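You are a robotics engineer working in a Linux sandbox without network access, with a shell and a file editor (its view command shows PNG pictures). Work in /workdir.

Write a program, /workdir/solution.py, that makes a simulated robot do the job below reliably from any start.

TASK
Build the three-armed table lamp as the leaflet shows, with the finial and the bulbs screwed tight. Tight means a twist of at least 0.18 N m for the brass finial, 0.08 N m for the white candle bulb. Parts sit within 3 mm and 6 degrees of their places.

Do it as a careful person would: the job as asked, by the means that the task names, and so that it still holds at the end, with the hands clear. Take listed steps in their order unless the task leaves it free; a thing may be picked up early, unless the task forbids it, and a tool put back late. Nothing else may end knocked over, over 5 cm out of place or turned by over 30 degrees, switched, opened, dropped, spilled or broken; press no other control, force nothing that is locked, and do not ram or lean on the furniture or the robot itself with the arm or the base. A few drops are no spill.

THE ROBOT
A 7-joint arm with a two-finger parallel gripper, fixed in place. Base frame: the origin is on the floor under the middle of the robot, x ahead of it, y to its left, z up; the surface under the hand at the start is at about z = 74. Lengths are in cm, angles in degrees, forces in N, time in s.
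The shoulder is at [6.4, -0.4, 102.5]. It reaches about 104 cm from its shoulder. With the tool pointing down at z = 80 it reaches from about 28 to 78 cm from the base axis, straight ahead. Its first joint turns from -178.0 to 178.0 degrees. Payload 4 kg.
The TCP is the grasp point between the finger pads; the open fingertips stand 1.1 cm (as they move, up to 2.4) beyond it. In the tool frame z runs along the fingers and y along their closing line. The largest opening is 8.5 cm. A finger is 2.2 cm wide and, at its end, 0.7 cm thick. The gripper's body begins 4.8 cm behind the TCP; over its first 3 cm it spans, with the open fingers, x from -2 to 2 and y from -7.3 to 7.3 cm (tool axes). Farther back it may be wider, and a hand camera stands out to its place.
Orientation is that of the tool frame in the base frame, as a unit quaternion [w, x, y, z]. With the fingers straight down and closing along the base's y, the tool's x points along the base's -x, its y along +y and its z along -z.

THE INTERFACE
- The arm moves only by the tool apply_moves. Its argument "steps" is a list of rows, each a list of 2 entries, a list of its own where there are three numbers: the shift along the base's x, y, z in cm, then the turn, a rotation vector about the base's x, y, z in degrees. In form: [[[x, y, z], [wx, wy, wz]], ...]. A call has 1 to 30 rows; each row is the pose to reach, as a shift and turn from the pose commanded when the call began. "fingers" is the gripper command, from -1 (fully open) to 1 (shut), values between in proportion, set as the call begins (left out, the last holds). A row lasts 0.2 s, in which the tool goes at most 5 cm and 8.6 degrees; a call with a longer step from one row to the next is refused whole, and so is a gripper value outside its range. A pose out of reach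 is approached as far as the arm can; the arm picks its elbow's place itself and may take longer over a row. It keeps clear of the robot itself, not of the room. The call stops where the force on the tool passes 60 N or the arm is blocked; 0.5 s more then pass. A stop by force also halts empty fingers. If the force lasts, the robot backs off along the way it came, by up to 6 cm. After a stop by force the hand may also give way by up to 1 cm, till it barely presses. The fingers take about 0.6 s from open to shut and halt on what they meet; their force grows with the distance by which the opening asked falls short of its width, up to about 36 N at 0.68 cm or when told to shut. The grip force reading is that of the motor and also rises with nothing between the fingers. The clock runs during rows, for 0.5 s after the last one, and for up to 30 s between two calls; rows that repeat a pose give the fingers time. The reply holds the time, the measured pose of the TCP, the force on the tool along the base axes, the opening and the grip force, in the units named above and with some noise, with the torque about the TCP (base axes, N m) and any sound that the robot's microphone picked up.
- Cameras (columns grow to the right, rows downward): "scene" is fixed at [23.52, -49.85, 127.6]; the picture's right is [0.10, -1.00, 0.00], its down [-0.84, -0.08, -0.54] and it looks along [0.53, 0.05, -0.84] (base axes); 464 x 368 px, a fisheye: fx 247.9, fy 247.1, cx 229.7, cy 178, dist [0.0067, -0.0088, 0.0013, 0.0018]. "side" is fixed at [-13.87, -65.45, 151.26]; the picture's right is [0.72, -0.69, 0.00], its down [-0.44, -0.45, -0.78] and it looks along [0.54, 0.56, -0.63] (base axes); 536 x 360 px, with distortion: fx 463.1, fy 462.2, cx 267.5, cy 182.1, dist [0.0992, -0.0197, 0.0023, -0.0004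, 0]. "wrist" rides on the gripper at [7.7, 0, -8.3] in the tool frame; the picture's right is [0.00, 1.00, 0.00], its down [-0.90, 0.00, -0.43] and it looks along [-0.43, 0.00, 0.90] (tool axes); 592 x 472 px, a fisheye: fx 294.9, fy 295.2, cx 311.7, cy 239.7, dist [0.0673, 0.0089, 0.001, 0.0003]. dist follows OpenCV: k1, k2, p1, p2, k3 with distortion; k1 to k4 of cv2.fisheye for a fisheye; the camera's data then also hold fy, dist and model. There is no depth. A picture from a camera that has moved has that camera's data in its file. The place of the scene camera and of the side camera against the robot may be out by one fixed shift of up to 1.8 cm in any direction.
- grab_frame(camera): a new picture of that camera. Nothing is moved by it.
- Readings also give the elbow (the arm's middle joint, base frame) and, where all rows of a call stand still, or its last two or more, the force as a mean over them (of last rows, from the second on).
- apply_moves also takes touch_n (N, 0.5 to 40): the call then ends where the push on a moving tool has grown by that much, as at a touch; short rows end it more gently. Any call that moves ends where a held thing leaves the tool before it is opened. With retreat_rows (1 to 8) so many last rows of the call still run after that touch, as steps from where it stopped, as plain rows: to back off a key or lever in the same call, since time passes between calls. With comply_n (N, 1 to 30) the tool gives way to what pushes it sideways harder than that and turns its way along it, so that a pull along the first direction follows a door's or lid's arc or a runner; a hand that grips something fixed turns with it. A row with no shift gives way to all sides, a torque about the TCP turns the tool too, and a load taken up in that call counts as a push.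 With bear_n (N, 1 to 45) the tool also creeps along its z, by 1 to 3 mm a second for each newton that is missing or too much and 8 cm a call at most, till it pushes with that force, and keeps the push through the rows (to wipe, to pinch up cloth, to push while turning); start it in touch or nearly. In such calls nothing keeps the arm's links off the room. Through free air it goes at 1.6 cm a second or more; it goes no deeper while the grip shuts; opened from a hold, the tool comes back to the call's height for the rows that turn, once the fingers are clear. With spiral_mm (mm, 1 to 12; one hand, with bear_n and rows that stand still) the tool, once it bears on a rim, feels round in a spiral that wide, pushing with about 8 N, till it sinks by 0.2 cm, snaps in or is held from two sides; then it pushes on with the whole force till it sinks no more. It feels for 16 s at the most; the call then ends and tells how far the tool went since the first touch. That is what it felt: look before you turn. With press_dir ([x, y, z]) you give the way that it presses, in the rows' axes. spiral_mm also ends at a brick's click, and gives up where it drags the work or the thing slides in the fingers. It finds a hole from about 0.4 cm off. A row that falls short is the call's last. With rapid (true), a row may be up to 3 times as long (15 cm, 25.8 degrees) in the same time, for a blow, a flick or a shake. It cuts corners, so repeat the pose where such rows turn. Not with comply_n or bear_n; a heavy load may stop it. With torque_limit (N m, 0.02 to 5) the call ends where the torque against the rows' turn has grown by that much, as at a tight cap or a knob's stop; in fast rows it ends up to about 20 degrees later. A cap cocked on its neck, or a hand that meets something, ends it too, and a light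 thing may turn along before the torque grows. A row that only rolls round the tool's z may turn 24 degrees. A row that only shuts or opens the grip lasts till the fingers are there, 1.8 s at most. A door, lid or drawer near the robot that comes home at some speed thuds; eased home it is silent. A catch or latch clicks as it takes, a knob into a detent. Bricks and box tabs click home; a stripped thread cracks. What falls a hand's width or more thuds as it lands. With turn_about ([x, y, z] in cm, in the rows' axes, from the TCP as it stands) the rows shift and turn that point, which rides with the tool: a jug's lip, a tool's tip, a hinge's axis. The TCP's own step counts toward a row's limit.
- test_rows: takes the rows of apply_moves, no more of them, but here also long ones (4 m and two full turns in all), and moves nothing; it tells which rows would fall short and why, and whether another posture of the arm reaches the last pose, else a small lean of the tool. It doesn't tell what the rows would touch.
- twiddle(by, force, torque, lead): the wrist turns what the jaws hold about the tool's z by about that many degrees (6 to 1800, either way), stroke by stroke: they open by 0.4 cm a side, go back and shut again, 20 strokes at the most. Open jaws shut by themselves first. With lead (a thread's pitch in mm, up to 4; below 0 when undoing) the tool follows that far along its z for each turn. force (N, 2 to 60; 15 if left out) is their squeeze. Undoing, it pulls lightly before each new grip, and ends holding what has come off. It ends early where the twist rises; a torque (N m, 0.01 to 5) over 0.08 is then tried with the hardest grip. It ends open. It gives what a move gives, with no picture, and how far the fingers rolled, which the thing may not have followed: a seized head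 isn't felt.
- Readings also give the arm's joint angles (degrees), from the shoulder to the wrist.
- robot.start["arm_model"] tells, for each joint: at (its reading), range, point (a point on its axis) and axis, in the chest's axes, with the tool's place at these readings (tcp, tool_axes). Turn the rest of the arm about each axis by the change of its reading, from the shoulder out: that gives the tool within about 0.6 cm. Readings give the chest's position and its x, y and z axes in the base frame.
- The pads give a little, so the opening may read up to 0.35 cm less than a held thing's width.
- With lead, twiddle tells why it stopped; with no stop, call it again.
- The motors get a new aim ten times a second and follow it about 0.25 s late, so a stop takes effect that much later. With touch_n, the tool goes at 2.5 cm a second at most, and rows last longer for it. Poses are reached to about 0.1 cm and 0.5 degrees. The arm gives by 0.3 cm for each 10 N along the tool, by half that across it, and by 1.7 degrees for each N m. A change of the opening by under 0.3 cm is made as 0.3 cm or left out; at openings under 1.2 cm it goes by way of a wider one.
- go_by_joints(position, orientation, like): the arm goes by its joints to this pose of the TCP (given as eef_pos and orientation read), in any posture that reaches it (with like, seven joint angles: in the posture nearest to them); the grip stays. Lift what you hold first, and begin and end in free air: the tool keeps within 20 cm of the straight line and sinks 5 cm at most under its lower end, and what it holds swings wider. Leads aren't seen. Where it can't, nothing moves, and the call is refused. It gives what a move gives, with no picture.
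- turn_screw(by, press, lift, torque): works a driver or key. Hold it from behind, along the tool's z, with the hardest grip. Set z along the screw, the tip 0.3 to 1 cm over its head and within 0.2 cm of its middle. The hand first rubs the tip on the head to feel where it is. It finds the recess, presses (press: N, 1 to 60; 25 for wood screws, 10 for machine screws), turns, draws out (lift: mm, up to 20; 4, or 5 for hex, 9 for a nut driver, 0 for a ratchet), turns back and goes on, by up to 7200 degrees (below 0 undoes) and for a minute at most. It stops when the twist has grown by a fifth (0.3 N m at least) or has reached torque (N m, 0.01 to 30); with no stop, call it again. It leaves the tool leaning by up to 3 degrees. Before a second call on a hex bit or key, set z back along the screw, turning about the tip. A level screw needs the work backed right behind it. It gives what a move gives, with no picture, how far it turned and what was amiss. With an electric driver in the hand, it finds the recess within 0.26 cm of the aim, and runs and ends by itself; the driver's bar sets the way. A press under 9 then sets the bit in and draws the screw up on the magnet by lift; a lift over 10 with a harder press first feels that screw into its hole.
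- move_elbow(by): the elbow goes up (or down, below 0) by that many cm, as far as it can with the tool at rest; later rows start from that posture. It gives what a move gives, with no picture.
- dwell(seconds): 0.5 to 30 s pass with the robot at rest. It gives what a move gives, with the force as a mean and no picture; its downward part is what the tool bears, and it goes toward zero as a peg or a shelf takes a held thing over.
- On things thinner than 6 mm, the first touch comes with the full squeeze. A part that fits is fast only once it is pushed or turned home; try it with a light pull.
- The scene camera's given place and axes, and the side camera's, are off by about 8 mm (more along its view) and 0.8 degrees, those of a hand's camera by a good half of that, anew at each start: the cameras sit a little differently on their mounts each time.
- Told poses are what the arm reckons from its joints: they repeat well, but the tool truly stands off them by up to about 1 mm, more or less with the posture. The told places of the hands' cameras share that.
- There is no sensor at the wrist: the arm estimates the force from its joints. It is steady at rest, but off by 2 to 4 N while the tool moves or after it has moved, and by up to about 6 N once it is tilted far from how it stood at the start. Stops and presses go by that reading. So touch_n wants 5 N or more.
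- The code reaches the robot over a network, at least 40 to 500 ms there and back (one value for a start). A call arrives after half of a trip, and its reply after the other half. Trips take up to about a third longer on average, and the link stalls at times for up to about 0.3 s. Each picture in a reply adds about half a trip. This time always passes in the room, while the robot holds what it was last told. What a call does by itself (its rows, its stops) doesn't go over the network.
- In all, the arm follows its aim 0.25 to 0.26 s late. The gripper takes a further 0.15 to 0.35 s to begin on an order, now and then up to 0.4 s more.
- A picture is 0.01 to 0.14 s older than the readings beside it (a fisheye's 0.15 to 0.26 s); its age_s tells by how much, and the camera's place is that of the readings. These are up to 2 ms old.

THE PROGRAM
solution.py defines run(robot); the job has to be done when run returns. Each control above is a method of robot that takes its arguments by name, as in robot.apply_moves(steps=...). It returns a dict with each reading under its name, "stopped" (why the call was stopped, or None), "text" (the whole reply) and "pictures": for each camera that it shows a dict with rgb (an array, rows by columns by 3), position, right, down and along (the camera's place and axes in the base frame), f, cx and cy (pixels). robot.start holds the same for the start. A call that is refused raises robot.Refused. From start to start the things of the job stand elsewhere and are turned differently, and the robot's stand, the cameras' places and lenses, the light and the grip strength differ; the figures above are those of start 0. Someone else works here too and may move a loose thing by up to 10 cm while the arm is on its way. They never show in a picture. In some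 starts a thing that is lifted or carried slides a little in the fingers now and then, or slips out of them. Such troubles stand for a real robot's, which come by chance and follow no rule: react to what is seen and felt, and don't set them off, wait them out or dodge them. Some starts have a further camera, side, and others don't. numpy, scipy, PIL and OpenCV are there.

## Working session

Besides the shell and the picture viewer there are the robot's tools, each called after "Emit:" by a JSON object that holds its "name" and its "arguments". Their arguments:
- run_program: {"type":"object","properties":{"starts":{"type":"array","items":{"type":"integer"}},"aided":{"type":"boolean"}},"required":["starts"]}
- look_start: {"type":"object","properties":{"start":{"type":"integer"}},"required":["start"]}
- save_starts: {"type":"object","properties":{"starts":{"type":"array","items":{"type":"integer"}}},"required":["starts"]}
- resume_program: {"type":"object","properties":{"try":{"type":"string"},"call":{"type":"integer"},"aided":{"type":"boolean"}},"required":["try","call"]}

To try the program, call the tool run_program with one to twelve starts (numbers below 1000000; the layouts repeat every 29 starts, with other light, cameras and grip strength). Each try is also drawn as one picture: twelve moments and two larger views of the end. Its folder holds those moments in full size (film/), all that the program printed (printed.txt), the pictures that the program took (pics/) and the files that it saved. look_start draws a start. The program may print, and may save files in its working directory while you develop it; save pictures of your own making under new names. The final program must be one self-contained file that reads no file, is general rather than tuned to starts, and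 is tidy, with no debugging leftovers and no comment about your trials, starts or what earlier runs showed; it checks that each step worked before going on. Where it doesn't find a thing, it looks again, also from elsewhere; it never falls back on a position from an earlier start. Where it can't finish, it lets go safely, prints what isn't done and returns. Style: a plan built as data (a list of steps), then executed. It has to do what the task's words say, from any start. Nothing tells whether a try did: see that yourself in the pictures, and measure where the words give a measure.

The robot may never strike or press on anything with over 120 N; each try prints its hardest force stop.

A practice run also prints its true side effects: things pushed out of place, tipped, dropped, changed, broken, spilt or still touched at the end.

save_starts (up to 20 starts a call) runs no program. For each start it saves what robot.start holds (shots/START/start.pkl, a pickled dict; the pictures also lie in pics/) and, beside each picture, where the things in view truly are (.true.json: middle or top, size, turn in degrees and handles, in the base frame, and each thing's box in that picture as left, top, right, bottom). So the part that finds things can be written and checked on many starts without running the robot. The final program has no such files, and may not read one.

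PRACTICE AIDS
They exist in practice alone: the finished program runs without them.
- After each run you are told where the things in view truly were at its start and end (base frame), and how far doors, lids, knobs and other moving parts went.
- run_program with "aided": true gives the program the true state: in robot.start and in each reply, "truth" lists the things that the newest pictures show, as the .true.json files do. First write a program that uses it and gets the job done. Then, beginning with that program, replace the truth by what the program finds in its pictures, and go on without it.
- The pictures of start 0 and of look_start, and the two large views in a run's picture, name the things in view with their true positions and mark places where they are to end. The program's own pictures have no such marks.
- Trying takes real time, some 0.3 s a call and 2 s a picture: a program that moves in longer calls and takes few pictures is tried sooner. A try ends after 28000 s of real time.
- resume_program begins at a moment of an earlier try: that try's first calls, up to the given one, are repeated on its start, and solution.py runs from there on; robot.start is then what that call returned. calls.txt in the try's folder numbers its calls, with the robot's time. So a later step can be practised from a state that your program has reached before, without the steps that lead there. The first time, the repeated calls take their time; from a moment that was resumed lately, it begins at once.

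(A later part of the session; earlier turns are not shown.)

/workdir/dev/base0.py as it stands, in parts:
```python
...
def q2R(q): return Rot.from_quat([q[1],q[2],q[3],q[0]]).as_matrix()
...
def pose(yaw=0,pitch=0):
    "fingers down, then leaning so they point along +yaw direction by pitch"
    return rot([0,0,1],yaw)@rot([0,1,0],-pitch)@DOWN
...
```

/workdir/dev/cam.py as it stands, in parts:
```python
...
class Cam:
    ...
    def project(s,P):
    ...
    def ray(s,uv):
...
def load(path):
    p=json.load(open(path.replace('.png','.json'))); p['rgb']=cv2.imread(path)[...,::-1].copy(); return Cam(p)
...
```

View /workdir/v/a.png

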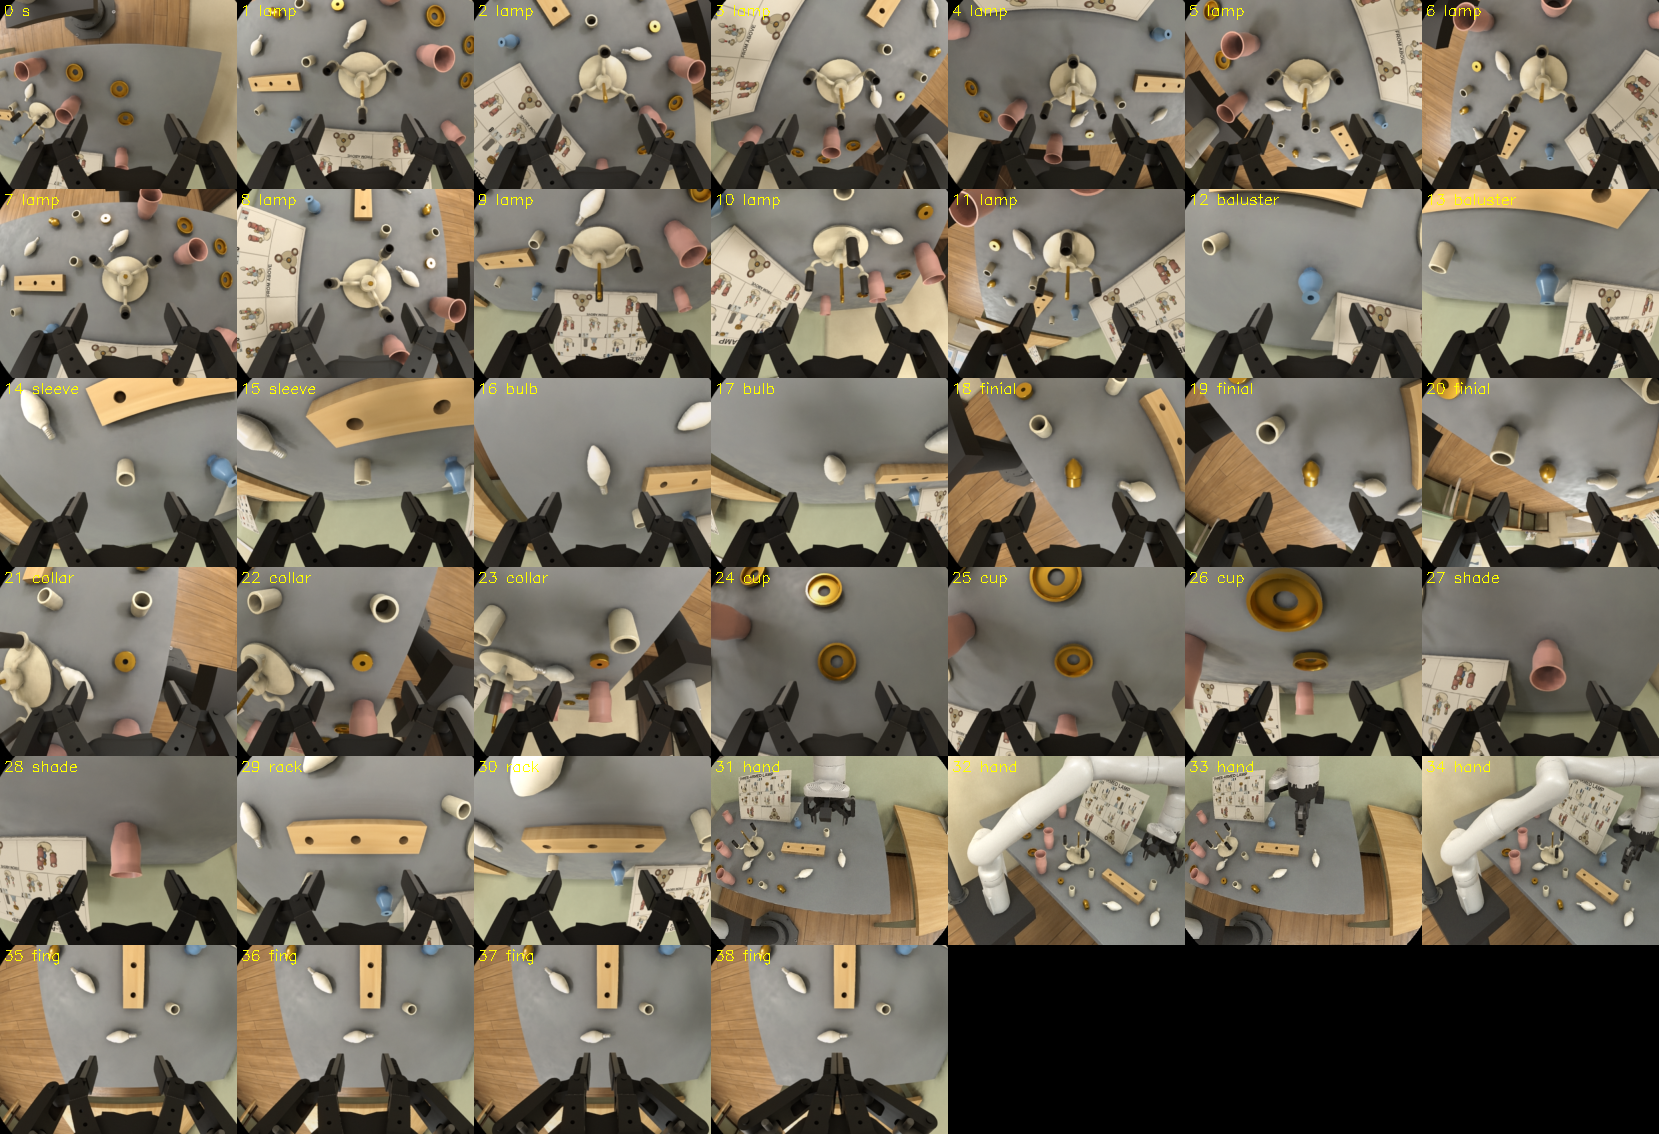

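```bash
cd /workdir && cat > dev/ba.py <<'E'
import sys,pickle; sys.path.insert(0,'/workdir/dev')
from cam import *
from base0 import q2R,Rot
from scipy.optimize import least_squares
def matches(cams):
    sift=cv2.SIFT_create(contrastThreshold=0.02); F=[]
    for c in cams:
        g=cv2.cvtColor(c.rgb,cv2.COLOR_RGB2GRAY)
        dark=(cv2.blur(g,(5,5))<55).astype(np.uint8); dark[:270]=0
        m=255*(1-cv2.dilate(dark,np.ones((25,25)))); 
        k,d=sift.detectAndCompute(g,m); F.append((np.array([x.pt for x in k])-0.25,d))
    M=[]
    bf=cv2.BFMatcher()
    for i in range(len(cams)):
        for j in range(i):
            if np.linalg.norm(cams[i].pos-cams[j].pos)<3: continue
            for a,b in bf.knnMatch(F[i][1],F[j][1],k=2):
                if a.distance<0.6*b.distance: M.append((i,j,*F[i][0][a.queryIdx],*F[j][0][a.trainIdx]))
    return np.array(M)
def solve(cams,M,intr=False):
    import copy
    I=M[:,0].astype(int); J=M[:,1].astype(int)
    Rs=np.array([c.R for c in cams]); Ps=np.array([c.pos for c in cams])
    def res(x):
        c0=copy.copy(cams[0]); c0.R=np.eye(3)
        if intr: c0.fx+=x[6]; c0.fy+=x[6]; c0.cx+=x[7]; c0.cy+=x[8]; c0.dist=c0.dist+[x[9],0,0,0]
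        dR=Rot.from_rotvec(x[3:6]).as_matrix()
        P=Ps+np.einsum('j,njk->nk',x[:3],Rs); R=dR@Rs
        a=np.einsum('nj,njk->nk',c0.ray(M[:,2:4]),R[I]); b=np.einsum('nj,njk->nk',c0.ray(M[:,4:6]),R[J])
        t=P[I]-P[J]; t/=np.linalg.norm(t,axis=1)[:,None]
        na=np.cross(t,a); nb=np.cross(t,b)
        return 295*(na*b).sum(1)/np.sqrt((na**2).sum(1)+(nb**2).sum(1))
    x=np.zeros(10 if intr else 6)
    for s in (5,1,.3):
        x=least_squares(res,x,loss='cauchy',f_scale=s,x_scale='jac').x
    r=res(x); print(len(r),'med',np.median(abs(r)),np.round(x[:3],3),np.round(np.degrees(x[3:6]),3),np.round(x[6:],4))
    return x
def fix(c,x):
    c.pos=c.pos+x[:3]@c.R; c.R=Rot.from_rotvec(x[3:6]).as_matrix()@c.R; return c
if __name__=='__main__':
    log=pickle.load(open('/workdir/runs/005_start0/log.pkl','rb'))
    for t,c,o,p in log[:31:4]:
        R=q2R(o['orientation']); print(np.round(R.T@(p['position']-np.array(o['eef_pos'])),3),np.round(R.T@p['along'],4),np.round(R.T@p['right'],4))
    cams=[Cam(p) for t,c,o,p in log[:31]]
    M=matches(cams); x=solve(cams,M); solve(cams,M,True); np.save('/workdir/dev/x0.npy',x)
E
python3 dev/ba.py; cat > /tmp/c.py <<'E'
import sys,pickle; sys.path.insert(0,'dev')
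from cam import *
log=pickle.load(open('runs/005_start0/log.pkl','rb'))
z=lambda i,x,y,w=130,h=170: cv2.resize((255*(log[i][3]['rgb'][y:y+h,x:x+w,::-1]/255.)**.6).astype(np.uint8),None,fx=3,fy=3,interpolation=cv2.INTER_CUBIC)
cv2.imwrite('v/a.png',np.hstack([z(31,165,0),z(33,155,0),z(32,406,70),z(34,406,70)]))
E
python3 /tmp/c.py
```

```text
[ 7.69 -0.07 -8.27] [-4.315e-01 -4.000e-04  9.022e-01] [-8.e-04  1.e+00  1.e-04]
[ 7.69 -0.06 -8.31] [-0.4285 -0.0017  0.9036] [-0.0017  1.      0.001 ]
[ 7.701 -0.086 -8.321] [-4.315e-01 -9.000e-04  9.021e-01] [-1.1e-03  1.0e+00  5.0e-04]
[ 7.724 -0.054 -8.294] [-4.312e-01 -5.000e-04  9.023e-01] [-2.e-03  1.e+00 -4.e-04]
[ 7.708 -0.074 -8.254] [-0.431   0.0012  0.9023] [-1.0e-04  1.0e+00 -1.4e-03]
[ 7.731 -0.041 -8.304] [-4.288e-01  5.000e-04  9.034e-01] [-0.0014  1.     -0.0012]
[ 7.697 -0.051 -8.263] [-0.4327  0.002   0.9015] [-0.0019  1.     -0.003 ]
[ 7.707 -0.05  -8.312] [-0.4307 -0.001   0.9025] [-1.e-04  1.e+00  1.e-03]
5006 med 0.531063245028717 [-0.006  0.233 -0.48 ] [ 0.211 -0.022 -0.068] []
5006 med 0.5136779061209065 [-0.052  0.235 -0.517] [ 0.226  0.138 -0.079] [ 0.5174 -1.1985 -0.0425 -0.0014]
```

View /workdir/v/a.png

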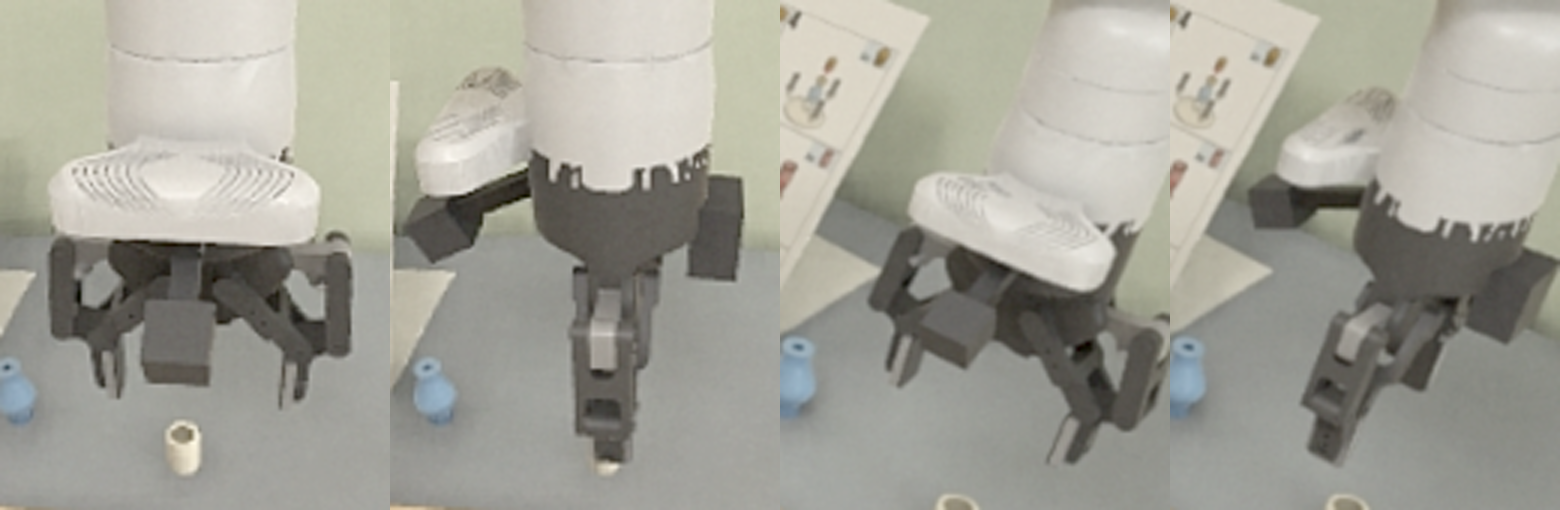

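```bash
cd /workdir && cat > dev/rect.py <<'E'
import sys,pickle; sys.path.insert(0,'/workdir/dev')
from ba import *
log=pickle.load(open('/workdir/runs/005_start0/log.pkl','rb')); x0=np.load('/workdir/dev/x0.npy')
C=[fix(Cam(p),x0) if c=='wrist' else Cam(p) for t,c,o,p in log]
def plane(c,o,u,v,ur,vr,s):
    U,V=np.meshgrid(np.arange(ur[0],ur[1],1/s),np.arange(vr[1],vr[0],-1/s))
    uv=c.project(np.array(o)+U[...,None]*u+V[...,None]*v).astype(np.float32)
    im=cv2.remap(c.rgb[...,::-1].copy(),uv[...,0],uv[...,1],cv2.INTER_CUBIC); ov=im.copy()
    for a in range(int(np.ceil(ur[0])),int(ur[1])+1):
        X=int(round((a-ur[0])*s)); cv2.line(ov,(X,0),(X,9999),(0,255,0),1); cv2.putText(im,str(a),(X+2,12),0,.4,(0,255,255),1);cv2.putText(ov,str(a),(X+2,12),0,.4,(0,255,255),1)
    for a in range(int(np.ceil(vr[0])),int(vr[1])+1):
        Y=int(round((vr[1]-a)*s)); cv2.line(ov,(0,Y),(9999,Y),(0,255,0),1); cv2.putText(im,str(a),(2,Y-2),0,.4,(0,255,255),1);cv2.putText(ov,str(a),(2,Y-2),0,.4,(0,255,255),1)
    return cv2.addWeighted(im,.75,ov,.25,0)
def side(i,o,ur,vr,s,ax=(0,0,1)):
    c=C[i]; ax=np.array(ax,float); u=np.cross(np.array(o)-c.pos,ax); u/=np.linalg.norm(u)
    return plane(c,o,u,ax,ur,vr,s)
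def row(ims):
    h=max(i.shape[0] for i in ims); return np.hstack([np.pad(i,((0,h-i.shape[0]),(0,4),(0,0))) for i in ims])
def col(ims):
    h=max(i.shape[1] for i in ims); return np.vstack([np.pad(i,((0,4),(0,h-i.shape[1]),(0,0))) for i in ims])
E
cat > /tmp/c.py <<'E'
import sys; sys.path.insert(0,'dev')
from rect import *
ex,ey=np.eye(3)[:2]
a=row([side(13,[68.7,-28,74],(-2.5,2.5),(-1,7.5),55),side(15,[64.3,-44.2,74],(-2,2),(-1,5),70),side(28,[72.3,29,74],(-3.5,3.5),(-1.2,11),40),side(26,[52.9,30.8,74],(-3.5,3.5),(-2,4),70)])
b=row([plane(C[16],[50.9,-52.5,75.6],ey,ex,(-2.5,2.5),(-5,5),50),plane(C[18],[33.7,-28.4,75.4],ex,ey,(-3,3),(-3,3),70),plane(C[21],[34.1,-11,75.2],ex,ey,(-2,2),(-2,2),70),plane(C[24],[52.9,30.8,74.3],ex,ey,(-3.5,3.5),(-3.5,3.5),70)])
cv2.imwrite('v/a.png',col([a,b]))
E
python3 /tmp/c.py
```

```text
(no output)
```

View /workdir/v/a.png

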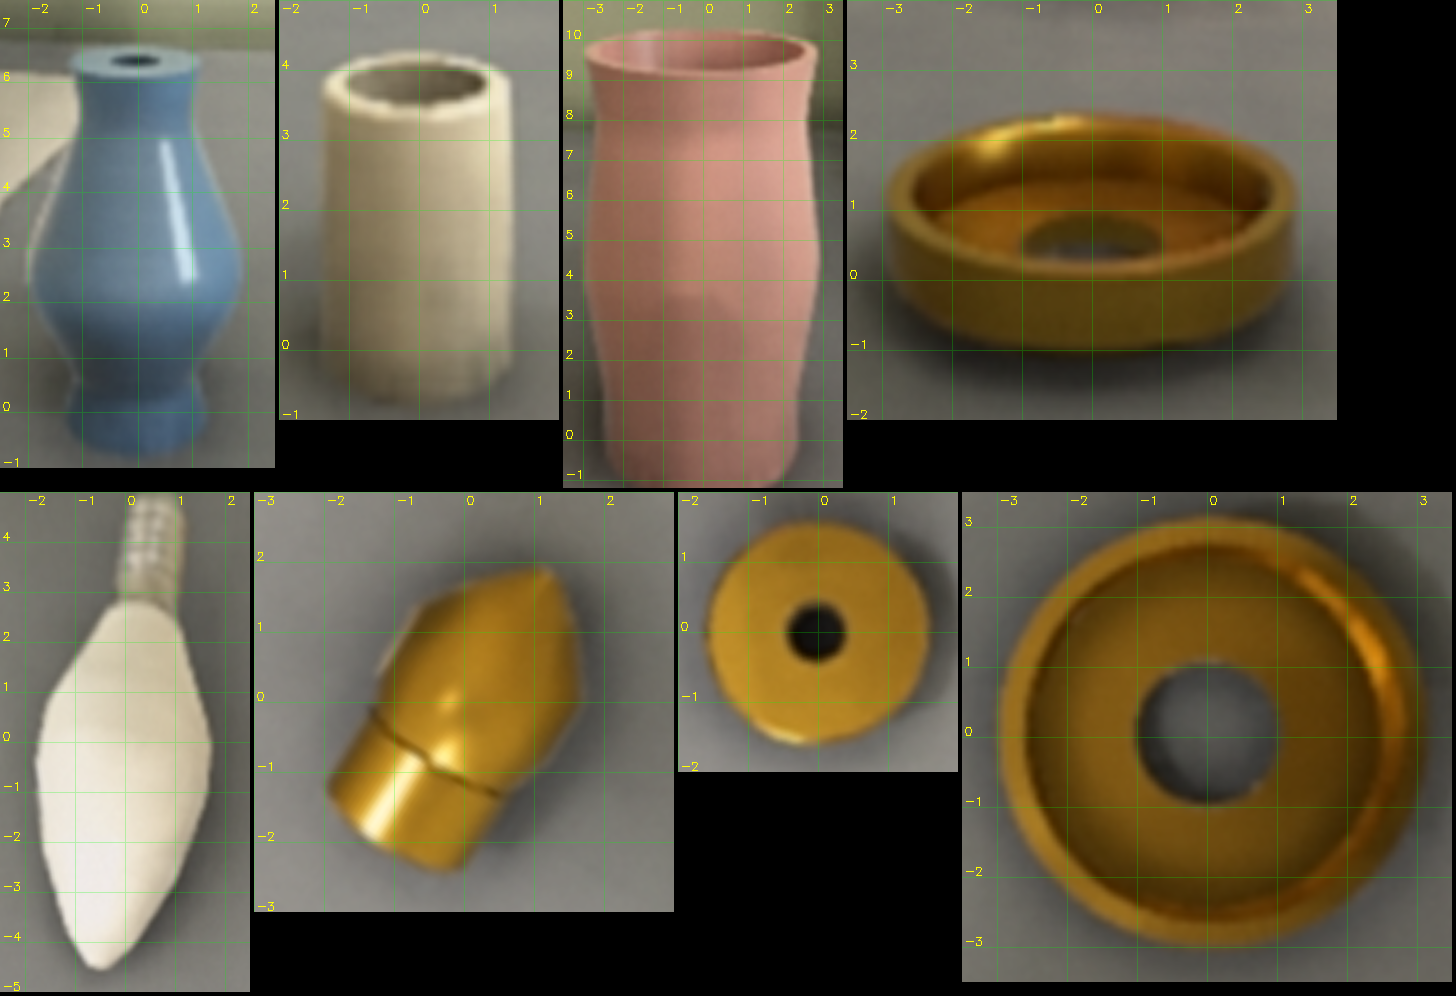

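```bash
cd /workdir && cat > /tmp/c.py <<'E'
import sys; sys.path.insert(0,'dev')
from rect import *
ex,ey=np.eye(3)[:2]
o=np.array([52.5,-5,74.])
a=row([plane(C[7],o+[0,0,12],ex,ey,(-7,10),(-9,9),30),plane(C[8],o+[0,0,1],ex,ey,(-7,7),(-7,7),30),side(9,o,(-10,10),(-4,15),32)])
z=lambda i,x,y,w=200,h=200: cv2.resize((255*(log[i][3]['rgb'][y:y+h,x:x+w,::-1]/255.)**.8).astype(np.uint8),None,fx=2.5,fy=2.5,interpolation=cv2.INTER_CUBIC)[::-1,::-1]
b=row([z(10,220,90,210,210),z(7,220,150,200,200),plane(C[29],[56,-33,76],ex,ey,(-5,5),(-12,12),22)])
cv2.imwrite('v/a.png',col([a,b]))
E
python3 /tmp/c.py
```

```text
(no output)
```

View /workdir/v/a.png

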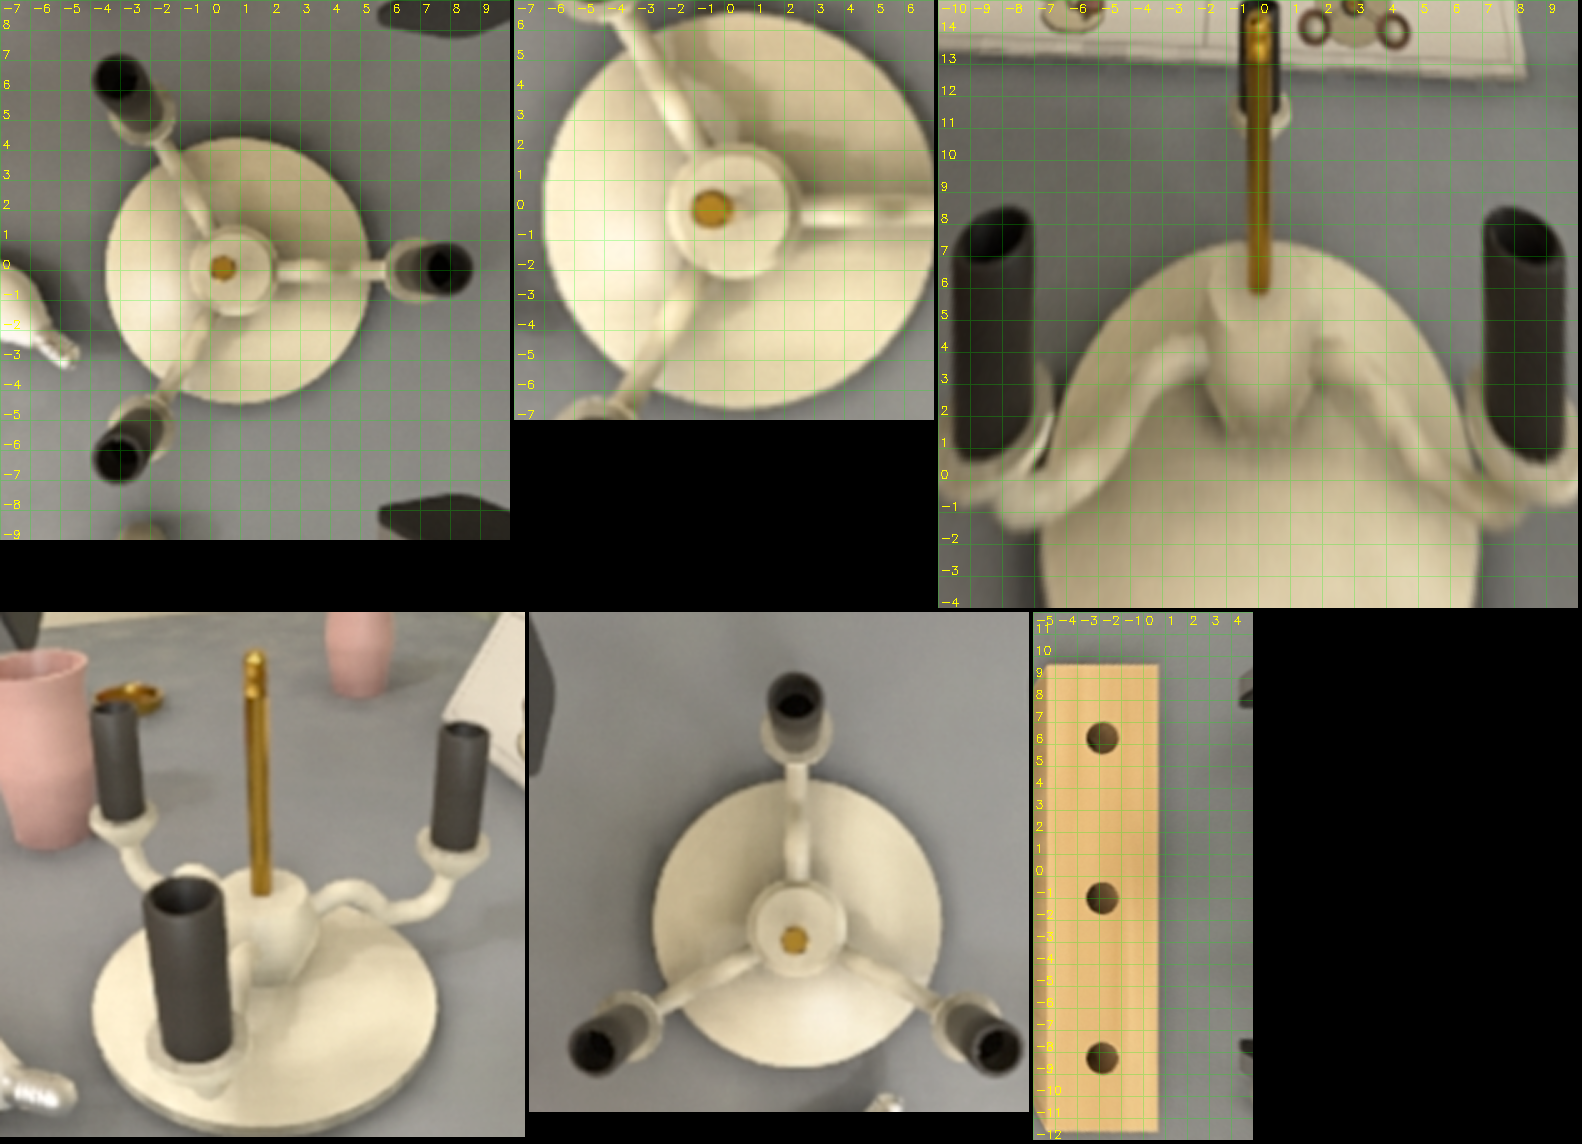

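```bash
mkdir -p /workdir/src && cd /workdir && cat > src/10_geometry.py <<'E'
import functools
import itertools

import cv2
import numpy as np
from scipy.spatial import ConvexHull
from scipy.spatial.transform import Rotation

EX, EY, EZ = np.eye(3)


# ---------------------------------------------------------------- geometry

def unit(v):
    v = np.asarray(v, float)
    return v / np.maximum(np.linalg.norm(v, axis=-1, keepdims=True), 1e-12)


def turn(axis, degrees):
    return Rotation.from_rotvec(unit(axis) * np.radians(degrees)).as_matrix()


def rotvec(matrix):
    return np.degrees(Rotation.from_matrix(matrix).as_rotvec())


def angle_between(a, b):
    return float(np.degrees(np.arccos(np.clip(unit(a) @ unit(b), -1, 1))))


def bearing(v):
    return float(np.degrees(np.arctan2(v[1], v[0])))


def wrap(degrees):
    return (degrees + 180) % 360 - 180


class Pose:
    """A place and a rotation; `a @ b` chains two of them."""

    def __init__(self, p=(0, 0, 0), R=np.eye(3)):
        self.p, self.R = np.array(p, float), np.array(R, float)

    def __matmul__(self, other):
        return Pose(self.p + self.R @ other.p, self.R @ other.R)

    @property
    def axis(self):
        return self.R[:, 2]

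    def inverse(self):
        return Pose(-self.p @ self.R, self.R.T)

    def out(self, points):
        return np.asarray(points, float) @ self.R.T + self.p

    def into(self, points):
        return (np.asarray(points, float) - self.p) @ self.R

    def shifted(self, by):
        return Pose(self.p + by, self.R)

    def nudged(self, twist):
        """Shifted by twist[:3] and turned about its own origin by twist[3:] (radians)."""
        return Pose(self.p + twist[:3], Rotation.from_rotvec(twist[3:]).as_matrix() @ self.R)


class Lathe:
    """A solid of revolution about z. The outline is a closed, counter-clockwise list of (r, z)."""

    def __init__(self, outline, paint=None, at=(0, 0, 0)):
        self.a = np.array(outline, float)
        self.b = np.roll(self.a, -1, 0)
        self.normal = unit((self.b - self.a) @ [[0, -1], [1, 0]])
        self.paint, self.at = paint, np.array(at, float)

    def _spin(self, rz, angles):
        r, z = np.broadcast_to(rz, (len(angles), 2)).T
        return np.stack([r * np.cos(angles), r * np.sin(angles), z], 1)

    def edges(self, eye, step):
        """Points on the outline and the sharp rims as seen from `eye`, with tangents and normals."""
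        eye = eye - self.at
        rho, phi = max(np.hypot(eye[0], eye[1]), 1e-6), np.arctan2(eye[1], eye[0])
        rows = [np.zeros((0, 9))]
        for a, b, n, m in zip(self.a, self.b, self.normal, np.roll(self.normal, 1, 0)):
            grazing = n[0] * a[0] - n[1] * (eye[2] - a[1])
            if max(a[0], b[0]) > 0 and abs(grazing) < n[0] * rho:
                count = int(np.ceil(np.linalg.norm(b - a) / step))
                rz = np.tile(a + np.outer((np.arange(count) + .5) / count, b - a), (2, 1))
                angles = phi + np.repeat([-1, 1], count) * np.arccos(grazing / (n[0] * rho))
                rows.append(np.hstack([self._spin(v, angles) for v in (rz, unit(b - a), n)]))
            if a[0] > 0 and m[0] * n[1] - m[1] * n[0] > 0:
                angles = np.linspace(0, 2 * np.pi, max(6, int(2 * np.pi * a[0] / step)), endpoint=False)
                facing = [f[0] * (rho * np.cos(angles) - a[0]) + f[1] * (eye[2] - a[1]) > 0 for f in (m, n)]
                angles = phi + angles[facing[0] | facing[1] if m @ n < .5 else facing[0] ^ facing[1]]
                rows.append(np.hstack([self._spin(a, angles), self._spin((1, 0), angles + np.pi / 2),
                                       self._spin(unit(m + n), angles)]))
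        rows = np.vstack(rows)
        return rows[:, :3] + self.at, rows[:, 3:6], rows[:, 6:]

    def skin(self, step):
        points = []
        for a, b in zip(self.a, self.b):
            for rz in np.linspace(a, b, int(np.ceil(np.linalg.norm(b - a) / step)), endpoint=False):
                if max(a[0], b[0]) > 0:
                    count = int(np.ceil(2 * np.pi * rz[0] / step + 1e-6))
                    points.append(self._spin(rz, np.arange(count) * 2 * np.pi / count))
        return np.vstack(points) + self.at

    def hides(self, eye, points):
        """Whether the straight line from `eye` to each point passes through the surface."""
        o, d = eye - self.at, (points - eye)[:, None, :]
        (r0, z0), (r1, z1) = self.a.T, self.b.T
        flat = abs(z1 - z0) < 1e-6
        slope = (r1 - r0) / np.where(flat, 1, z1 - z0)
        u, v = r0 + slope * (o[2] - z0), slope * d[..., 2]
        qa = d[..., 0] ** 2 + d[..., 1] ** 2 - v * v
        qb = d[..., 0] * o[0] + d[..., 1] * o[1] - u * v
        with np.errstate(invalid='ignore', divide='ignore'):
            t = (z0 - o[2]) / d[..., 2]
            r = np.hypot(o[0] + t * d[..., 0], o[1] + t * d[..., 1])
            hit = flat & (t > 0) & (t < 1) & ((r - r0) * (r - r1) < 0)
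            root = np.sqrt(qb * qb - qa * (o[0] ** 2 + o[1] ** 2 - u * u))
            for t in ((-qb - root) / qa, (-qb + root) / qa):
                z = o[2] + t * d[..., 2]
                hit |= ~flat & (t > 0) & (t < 1) & ((z - z0) * (z - z1) < 0)
        return hit.any(1)

    def distance(self, points):
        """Distance to the surface, negative inside."""
        q = points - self.at
        rz = np.stack([np.hypot(q[:, 0], q[:, 1]), q[:, 2]], 1)[:, None, :] - self.a
        side = self.b - self.a
        along = np.clip((rz * side).sum(2) / (side * side).sum(1), 0, 1)
        gap = np.linalg.norm(rz - along[..., None] * side, axis=2)[:, self.a[:, 0] + self.b[:, 0] > 0].min(1)
        level = (rz[..., 1] > 0) != (rz[..., 1] > side[:, 1])
        outward = (side[:, 0] * rz[..., 1] - side[:, 1] * rz[..., 0]) * side[:, 1] > 0
        return np.where((level & outward).sum(1) % 2, -gap, gap)


class Box:
    """A block with the same methods as Lathe."""

    def __init__(self, centre, size, paint=None, R=np.eye(3)):
        self.pose, self.half, self.paint = Pose(centre, R), np.array(size) / 2, paint

    def edges(self, eye, step):
        eye, rows = self.pose.into(eye), [np.zeros((0, 9))]
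        for i, s, t in itertools.product(range(3), (-1, 1), (-1, 1)):
            along, m, n = np.roll(np.eye(3), -i, 0) * [[1], [s], [t]]
            corner = (m + n) * self.half
            if max(m @ (eye - corner), n @ (eye - corner)) > 0:
                count = int(np.ceil(2 * self.half[i] / step))
                line = corner + np.outer((2 * np.arange(count) + 1) / count - 1, along * self.half)
                rows.append(np.hstack([line, np.tile([*along, *unit(m + n)], (count, 1))]))
        rows = np.vstack(rows)
        return self.pose.out(rows[:, :3]), rows[:, 3:6] @ self.pose.R.T, rows[:, 6:] @ self.pose.R.T

    def skin(self, step):
        ticks = [np.linspace(-1, 1, int(np.ceil(2 * h / step)) + 1) for h in self.half]
        grid = np.array(list(itertools.product(*ticks)))
        return self.pose.out(grid[abs(grid).max(1) == 1] * self.half)

    def hides(self, eye, points):
        o = self.pose.into(eye)
        d = self.pose.into(points) - o + 1e-12
        t0, t1 = (-self.half - o) / d, (self.half - o) / d
        return np.maximum(np.minimum(t0, t1).max(1), 0) < np.minimum(np.maximum(t0, t1).min(1), 1)

    def distance(self, points):
        q = abs(self.pose.into(points)) - self.half
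        return np.linalg.norm(np.maximum(q, 0), axis=1) + np.minimum(q.max(1), 0)


class Shape:
    """A rigid set of solids. Only the painted ones are looked for in pictures."""

    def __init__(self, *solids, step=.6):
        self.solids = solids
        self.skin = np.vstack([s.skin(step) for s in solids])
        self.low, self.high = self.skin.min(0), self.skin.max(0)
        self.middle = (self.low + self.high) / 2
        self.radius = np.linalg.norm(self.skin - self.middle, axis=1).max()


class Body:
    """A shape at a pose in the base frame."""

    def __init__(self, kind, pose, shape=None):
        self.kind, self.pose, self.shape = kind, pose, shape or SHAPES[kind]

    @property
    def middle(self):
        return self.pose.out(self.shape.middle)

    @property
    def skin(self):
        return self.pose.out(self.shape.skin)

    def edges(self, eye, step):
        found = [s.edges(self.pose.into(eye), step) for s in self.shape.solids if s.paint]
        points, tangents, normals = (np.vstack(column) for column in zip(*found))
        return self.pose.out(points), tangents @ self.pose.R.T, normals @ self.pose.R.T

    def hides(self, eye, points):
        hidden = np.zeros(len(points), bool)
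        near = np.linalg.norm(np.cross(unit(points - eye), self.middle - eye), axis=1) < self.shape.radius
        if near.any():
            eye, points = self.pose.into(eye), self.pose.into(points[near])
            hidden[near] = np.any([s.hides(eye, points) for s in self.shape.solids], 0)
        return hidden

    def gap(self, points, limit):
        """The least distance from the points to the body, or `limit` if that is less."""
        q = self.pose.into(points)
        q = q[((q > self.shape.low - limit) & (q < self.shape.high + limit)).all(1)]
        return min([limit] + [s.distance(q).min() for s in self.shape.solids]) if len(q) else limit

E
cat > dev/fitshape.py <<'E'
import sys; sys.path.insert(0,'/workdir/dev')
from rect import *
exec(open('/workdir/src/10_geometry.py').read())
def grads(c):
    if not hasattr(c,'g'):
        im=cv2.GaussianBlur(c.rgb.astype(np.float32),(0,0),.6)
        c.g=[cv2.Scharr(im,-1,1,0)/32,cv2.Scharr(im,-1,0,1)/32]
    return c.g
def measure(c,b,reach,step=.1):
    P,T,N=b.edges(c.pos,step); vis=~b.hides(c.pos,P+N*.02+unit(c.pos-P)*.05)
    P,T,N=P[vis],T[vis],N[vis]
    uv=c.project(P); t=unit(c.project(P+T*.01)-uv); n=t[:,::-1]*[1,-1]; n*=np.sign(((c.project(P+N*.01)-uv)*n).sum(1))[:,None]
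    o=np.arange(-reach,reach+.01,.25); S=(uv[:,None]+o[:,None]*n[:,None]).astype(np.float32)
    gx,gy=[cv2.remap(g,S[...,0],S[...,1],cv2.INTER_CUBIC) for g in grads(c)]
    e=np.linalg.norm(gx*n[:,None,:1]+gy*n[:,None,1:],axis=2)
    pk=(e[:,1:-1]>=e[:,2:])&(e[:,1:-1]>=e[:,:-2])
    sc=pk*e[:,1:-1]*np.exp(-.5*(o[1:-1]/reach*1.5)**2); k=sc.argmax(1)+1; i=np.arange(len(k))
    d=o[k]+.25*.5*(e[i,k-1]-e[i,k+1])/(e[i,k-1]-2*e[i,k]+e[i,k+1]-1e-6); ok=(sc.max(1)>4)
    return (uv+d[:,None]*n)[ok],n[ok],uv
from scipy.spatial import cKDTree
def fit(make,x,views,sig,name,its=(4,3,2,1.5,1.5),step=.1):
    x=np.r_[x,np.zeros(2*len(views))]; x0=x.copy(); sig=np.r_[sig,[.7]*2*len(views)]; k=len(x)-2*len(views)
    for reach in its:
        b=make(x); M=[]
        for j,v in enumerate(views):
            import copy; grads(C[v]); c=copy.copy(C[v]); c.cx+=x[k+2*j]; c.cy+=x[k+2*j+1]; M.append(measure(c,b,reach,step))
        def res(x):
            b=make(x); r=[(x-x0)/sig*.3]
            for j,(v,(m,n,_)) in enumerate(zip(views,M)):
                c=C[v]; P,T,N=b.edges(c.pos,step/2); uv=c.project(P); t=unit(c.project(P+T*.01)-uv); nn=t[:,::-1]*[1,-1]; nn*=np.sign(((c.project(P+N*.01)-uv)*nn).sum(1))[:,None]
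                uv=uv+x[k+2*j:k+2*j+2]
                _,i=cKDTree(np.c_[uv,nn*4]).query(np.c_[m,n*4]); r.append(((m-uv[i])*nn[i]).sum(1))
            return np.concatenate(r)
        for _ in range(3):
            r=res(x); J=np.array([np.clip((res(x+d*1e-3)-r)/1e-3,-150,150) for d in np.eye(len(x))]).T
            w=1/(1+(r/(reach*.25))**2); w[:len(x)]=1
            x=x-np.linalg.solve(J.T@(J*w[:,None]),J.T@(r*w))
    print(name,np.round(x[:k],2).tolist(),'shift',np.round(x[k:],1).tolist(),'med',np.median(abs(r)).round(2))
    ims=[]
    for v,(m,n,uv) in zip(views,M):
        lo=np.maximum(uv.min(0)-6,0).astype(int); hi=(uv.max(0)+7).astype(int); s=max(1,int(300/(hi-lo).max()+.5))
        im=cv2.resize(C[v].rgb[lo[1]:hi[1],lo[0]:hi[0],::-1],None,fx=s,fy=s,interpolation=cv2.INTER_CUBIC)
        for p in (uv-lo+.5)*s-.5: cv2.circle(im,tuple(np.round(p).astype(int)),0,(0,255,0),-1)
        ims.append(im)
    return x,row(ims)
class S0:
    def __init__(s,*so): s.solids=so; s.middle=np.zeros(3); s.radius=99
def stand(x,outl): return Body('',Pose([x[0],x[1],74]),S0(Lathe(outl,1)))
def lying(x,outl,h): 
    R=turn(EZ,x[3]*20)@turn(EY,x[4]*20); return Body('',Pose(x[:3]-R[:,2]*h,R),S0(Lathe(outl,1)))
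if __name__=='__main__':
    ims=[]
    def go(*a,**k): x,im=fit(*a,**k); ims.append(im); return x
    go(lambda x:stand(x,[(x[2],0),(x[3],0),(x[3],x[4]),(x[2],x[4])]),[64.3,-44.2,1,1.32,3.9],[14,15,29,35],[.3]*5,'sleeve')
    go(lambda x:stand(x,[(x[2],0),(x[3],0),(x[3],x[4]),(x[2],x[4])]),[33.3,-19.7,1,1.32,3.9],[18,19,20,21,22,23],[.3]*5,'sleeve'); ims.pop()
    go(lambda x:stand(x,[(x[2],0),(x[3],0),(x[3],x[4]),(x[2],x[4])]),[34.1,-11,.42,1.55,1.2],[21,22,23],[.3]*5,'collar'); ims.pop()
    go(lambda x:stand(x,[(x[2],0),(x[3],0),(x[7],x[4]),(x[5],x[4]),(x[5],x[6]),(x[2],x[6])]),[52.9,30.8,1,2.85,1.4,2.55,.4,2.9],[24,25,26],[.3]*8,'cup')
    go(lambda x:stand(x,[(x[2],0),(x[3],0),*x[4:14].reshape(-1,2),(x[2],x[13])]),[68.7,-28,.42,1.2,1.05,.75,1.8,2.2,1.8,3.1,1,5.4,1.15,6.4],[12,13,14,15,29],[.2]*14,'baluster')
    go(lambda x:stand(x,[(2.2,0),(x[3],0),*x[4:12].reshape(-1,2),(x[2],x[11]),(2.4,8)]),[72.3,29,2.65,2.4,2.4,1,2.9,4.4,2.65,8,2.9,9.8],[27,28],[.2]*12,'shade')
    go(lambda x:lying(x,[(0,0),(x[5],0),(x[5],x[6]),*x[7:15].reshape(-1,2),(0,x[14])],2.15),[33.7,-28.4,75.4,3,4.2,1.1,1.3,1.05,1.35,1.4,2.7,.8,3.6,.1,4.35],[18,19,20],[.2]*15,'finial')
    go(lambda x:lying(x,[(0,0),(x[5],0),(x[6],x[7]),(x[6],x[8]),*x[9:19].reshape(-1,2),(0,x[18])],5.2),[50.9,-52.5,75.6,-175/20,97/20,.35,.6,.3,2.3,1.55,4.2,1.7,5.2,1.5,6.7,.95,8.4,.2,9.6],[16,17,14,15,35],[.2]*19,'bulb')
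    cv2.imwrite('/workdir/v/a.png',col([ims[2],row([ims[3],ims[4]]),ims[5]]))
E
time python3 dev/fitshape.py
```

```text
sleeve [64.34, -44.18, 0.99, 1.35, 3.76] shift [0.0, 0.2, 0.1, 0.8, -0.5, 0.4, -0.2, 0.1] med 0.19
sleeve [33.26, -19.75, 1.02, 1.35, 3.77] shift [1.5, -1.3, 1.7, -0.3, 2.0, 0.8, -0.8, -0.2, -0.6, 1.3, -0.9, 1.7] med 0.24
collar [34.06, -11.05, 0.41, 1.57, 1.07] shift [-0.6, 0.7, -0.1, 1.1, 0.2, 0.9] med 0.24
cup [52.79, 30.87, 1.01, 2.67, 1.52, 2.53, 0.64, 2.86] shift [-0.2, 1.4, -0.4, 0.3, -1.0, -1.2] med 0.14
baluster [68.75, -27.96, 0.42, 1.28, 1.09, 0.92, 1.94, 2.47, 1.92, 3.07, 0.99, 5.51, 1.2, 6.4] shift [0.1, -0.7, 0.2, -0.2, -0.6, 0.0, -0.4, -0.6, -0.4, -0.3] med 0.19
shade [72.43, 29.11, 2.6, 2.42, 2.43, 1.15, 2.95, 4.4, 2.63, 8.06, 2.91, 9.69] shift [-0.0, 0.2, -0.6, 1.3] med 0.13
finial [33.83, -28.33, 75.38, 2.93, 4.05, 1.18, 1.41, 1.27, 1.68, 1.33, 2.86, 0.75, 3.68, 0.09, 4.22] shift [0.2, -0.0, 0.0, 1.0, -0.1, 1.4] med 0.17
bulb [50.67, -52.5, 75.48, -8.57, 4.86, 0.36, 0.56, 0.71, 2.38, 1.66, 4.69, 1.73, 5.65, 1.43, 7.01, 1.15, 7.77, 0.4, 9.15] shift [-0.2, -0.4, -0.2, 0.4, -0.9, 0.1, -0.2, 0.5, -0.5, 0.4] med 0.16
real	0m12.712s
user	0m12.407s
sys	0m0.353s
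```

View /workdir/v/a.png

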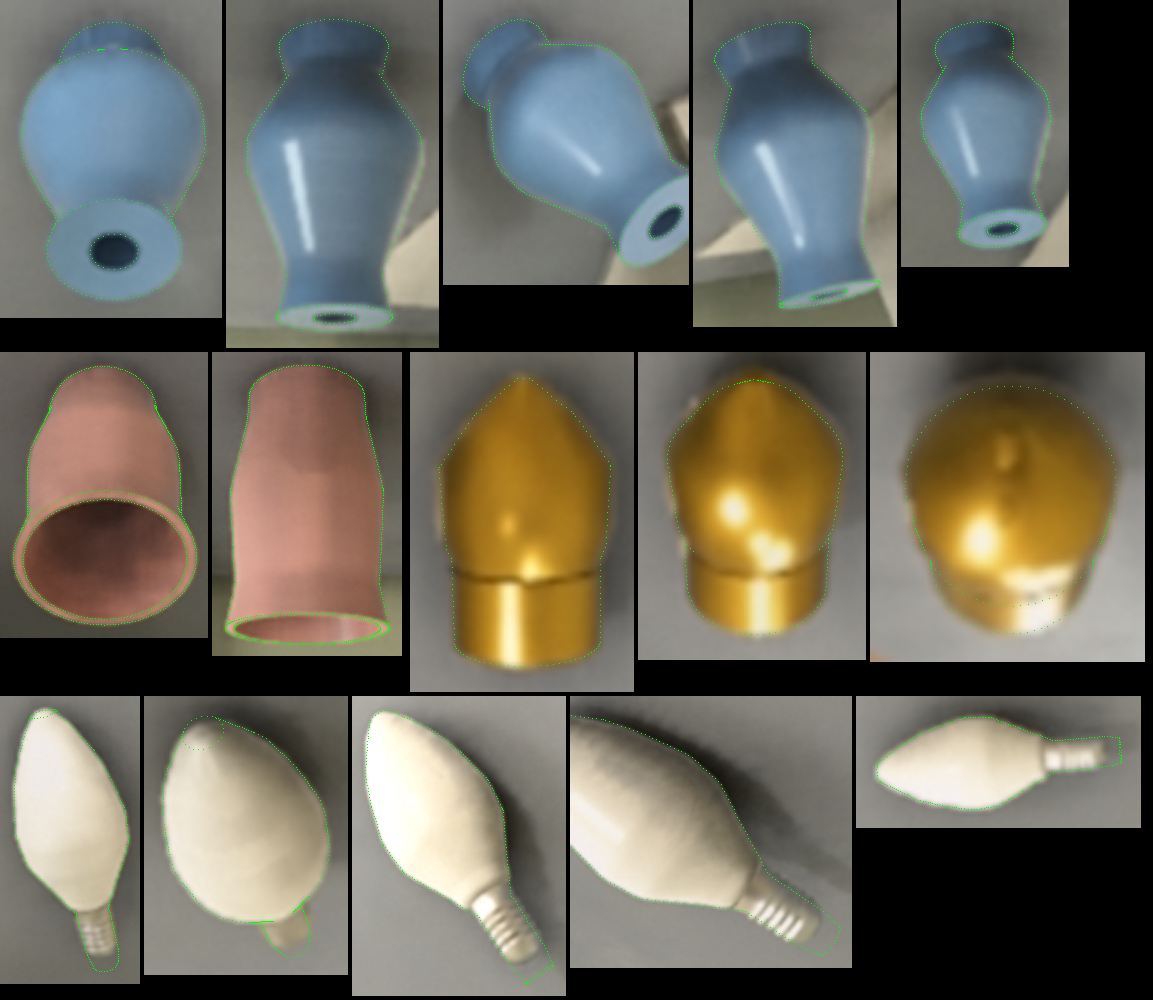

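```bash
cd /workdir && cat > /tmp/c.py <<'E'
import sys; sys.path.insert(0,'dev')
from fitshape import *
ims=[]
def go(*a,**k): x,im=fit(*a,**k); ims.append(im); return x
def lamp(x):
    R,ro,ri,z0,z1,rd,hd,rr,zr,zt,zh,rh,rs=x[3:16]
    so=[Lathe([(0,0),(rd,0),(rd,hd),(1.2,2),(0,2)],1),Lathe([(0,zh),(rr,zh),(rr,zr),(.12,zt),(0,zt)],1),Lathe([(0,2),(1.2,2),(x[16],x[17]),(rh,zh),(0,zh)],1)]
    for a in (0,120,240):
        at=turn(EZ,a)@EX*R
        so+=[Lathe([(ri,z0),(ro,z0),(ro,z1),(ri,z1)],1,at),Lathe([(0,z0-1),(.5,z0-1),(rs,z0-.3),(rs,z0),(0,z0)],1,at)]
    return Body('',Pose([x[0],x[1],73.9],turn(EZ,x[2]*10)),S0(*so))
print('x y yaw R,ro,ri,z0,z1,rd,hd,rr,zr,zt,zh,rh,rs,hubr,hubz')
go(lamp,[52.7,-5,0,7.5,.9,.68,7.6,12,6.5,.6,.35,14.2,14.6,6,1.5,1.3,1.8,4],list(range(1,12)),[.3]*18,'lamp',its=(6,5,4,3,2,1.5,1.5),step=.25)
l=ims.pop(); w=l.shape[1]
b0=[.35,.56,.25,1.9,1.55,3.7,1.7,4.8,1.45,6.4,1.0,7.7,.3,8.8]
mk=lambda x:lying(x,[(0,0),(x[5],0),(x[6],x[7]),(x[6],x[8]),*x[9:19].reshape(-1,2),(0,x[18])],4.7)
go(mk,[50.67,-52.5,75.5,-8.57,4.86]+b0,[16,17,14,15,35],[.15]*19,'bulb')
st=lambda x,outl: Body('',Pose([x[0],x[1],73.9]),S0(Lathe(outl,1)))
go(lambda x:st(x,[(x[2],0),(x[3],0),(x[7],x[8]),(x[7],x[4]),(x[5],x[4]),(x[5],x[6]),(x[2],x[6])]),[52.9,30.8,1,2.7,1.4,2.55,.5,2.9,.4],[24,25,26],[.3]*9,'cup')
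go(lambda x:st(x,[(x[2],0),(x[3],0),(x[7],x[8]),(x[7],x[4]),(x[5],x[4]),(x[5],x[6]),(x[2],x[6])]),[41.1,28.7,1,2.7,1.4,2.55,.5,2.9,.4],[24,26,0],[.3]*9,'cup')
def rack(x):
    so=[Box([0,0,x[5]/2],x[3:6],1)]+[Lathe([(x[6],0),(1.5,0),(1.5,x[5]-.01),(1.2,x[5]),(x[6],x[5])],1,[0,k*x[7],0]) for k in (-1,0,1)]
    return Body('',Pose([x[0],x[1],73.9],turn(EZ,x[2]*10)),S0(*so))
go(rack,[54.2,-34,0,5,21,2,.72,7.25],[29,30,1,4,7,13,15],[.3]*8,'rack',its=(6,5,4,3,2,1.5),step=.25); ims.pop()
cv2.imwrite('v/a.png',col([l[:,-1500:],ims[0],row(ims[1:])[:,:1500]]))
E
python3 /tmp/c.py
```

```text
x y yaw R,ro,ri,z0,z1,rd,hd,rr,zr,zt,zh,rh,rs,hubr,hubz
lamp [52.9, -4.97, -0.0, 7.7, 0.93, 0.78, 7.03, 11.68, 6.53, 1.43, 0.35, 14.34, 14.65, 5.95, 1.58, 1.03, 2.04, 4.33] shift [0.2, 0.1, -1.6, -0.9, -1.5, -2.3, -0.1, -2.9, 1.5, -2.3, 1.7, -0.6, 0.1, 1.0, -1.5, -0.3, -0.5, -1.0, -1.3, -3.2, 1.3, -2.1] med 0.22
bulb [50.44, -52.5, 75.49, -8.56, 4.82, 0.43, 0.62, 0.3, 1.83, 1.66, 4.04, 1.72, 5.0, 1.37, 6.58, 0.73, 7.94, 0.23, 8.55] shift [-0.6, 0.2, -0.5, 0.5, -0.4, 1.1, 1.0, 0.8, 0.0, 0.4] med 0.13
cup [52.79, 30.86, 1.01, 2.48, 1.62, 2.53, 0.74, 2.86, 0.81] shift [-0.1, 1.3, -0.2, 0.3, -0.7, -1.1] med 0.13
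cup [41.17, 28.8, 1.02, 2.58, 1.56, 2.56, 0.67, 2.89, 0.71] shift [0.6, 1.0, 0.3, -1.0, -0.4, -0.5] med 0.18
rack [54.1, -33.92, -0.0, 5.02, 21.09, 2.16, 0.71, 7.23] shift [-0.9, 0.1, -0.7, 1.2, -0.7, -0.4, 0.4, 0.7, -0.6, -1.0, 1.4, 0.5, -0.5, 1.2] med 0.14
```

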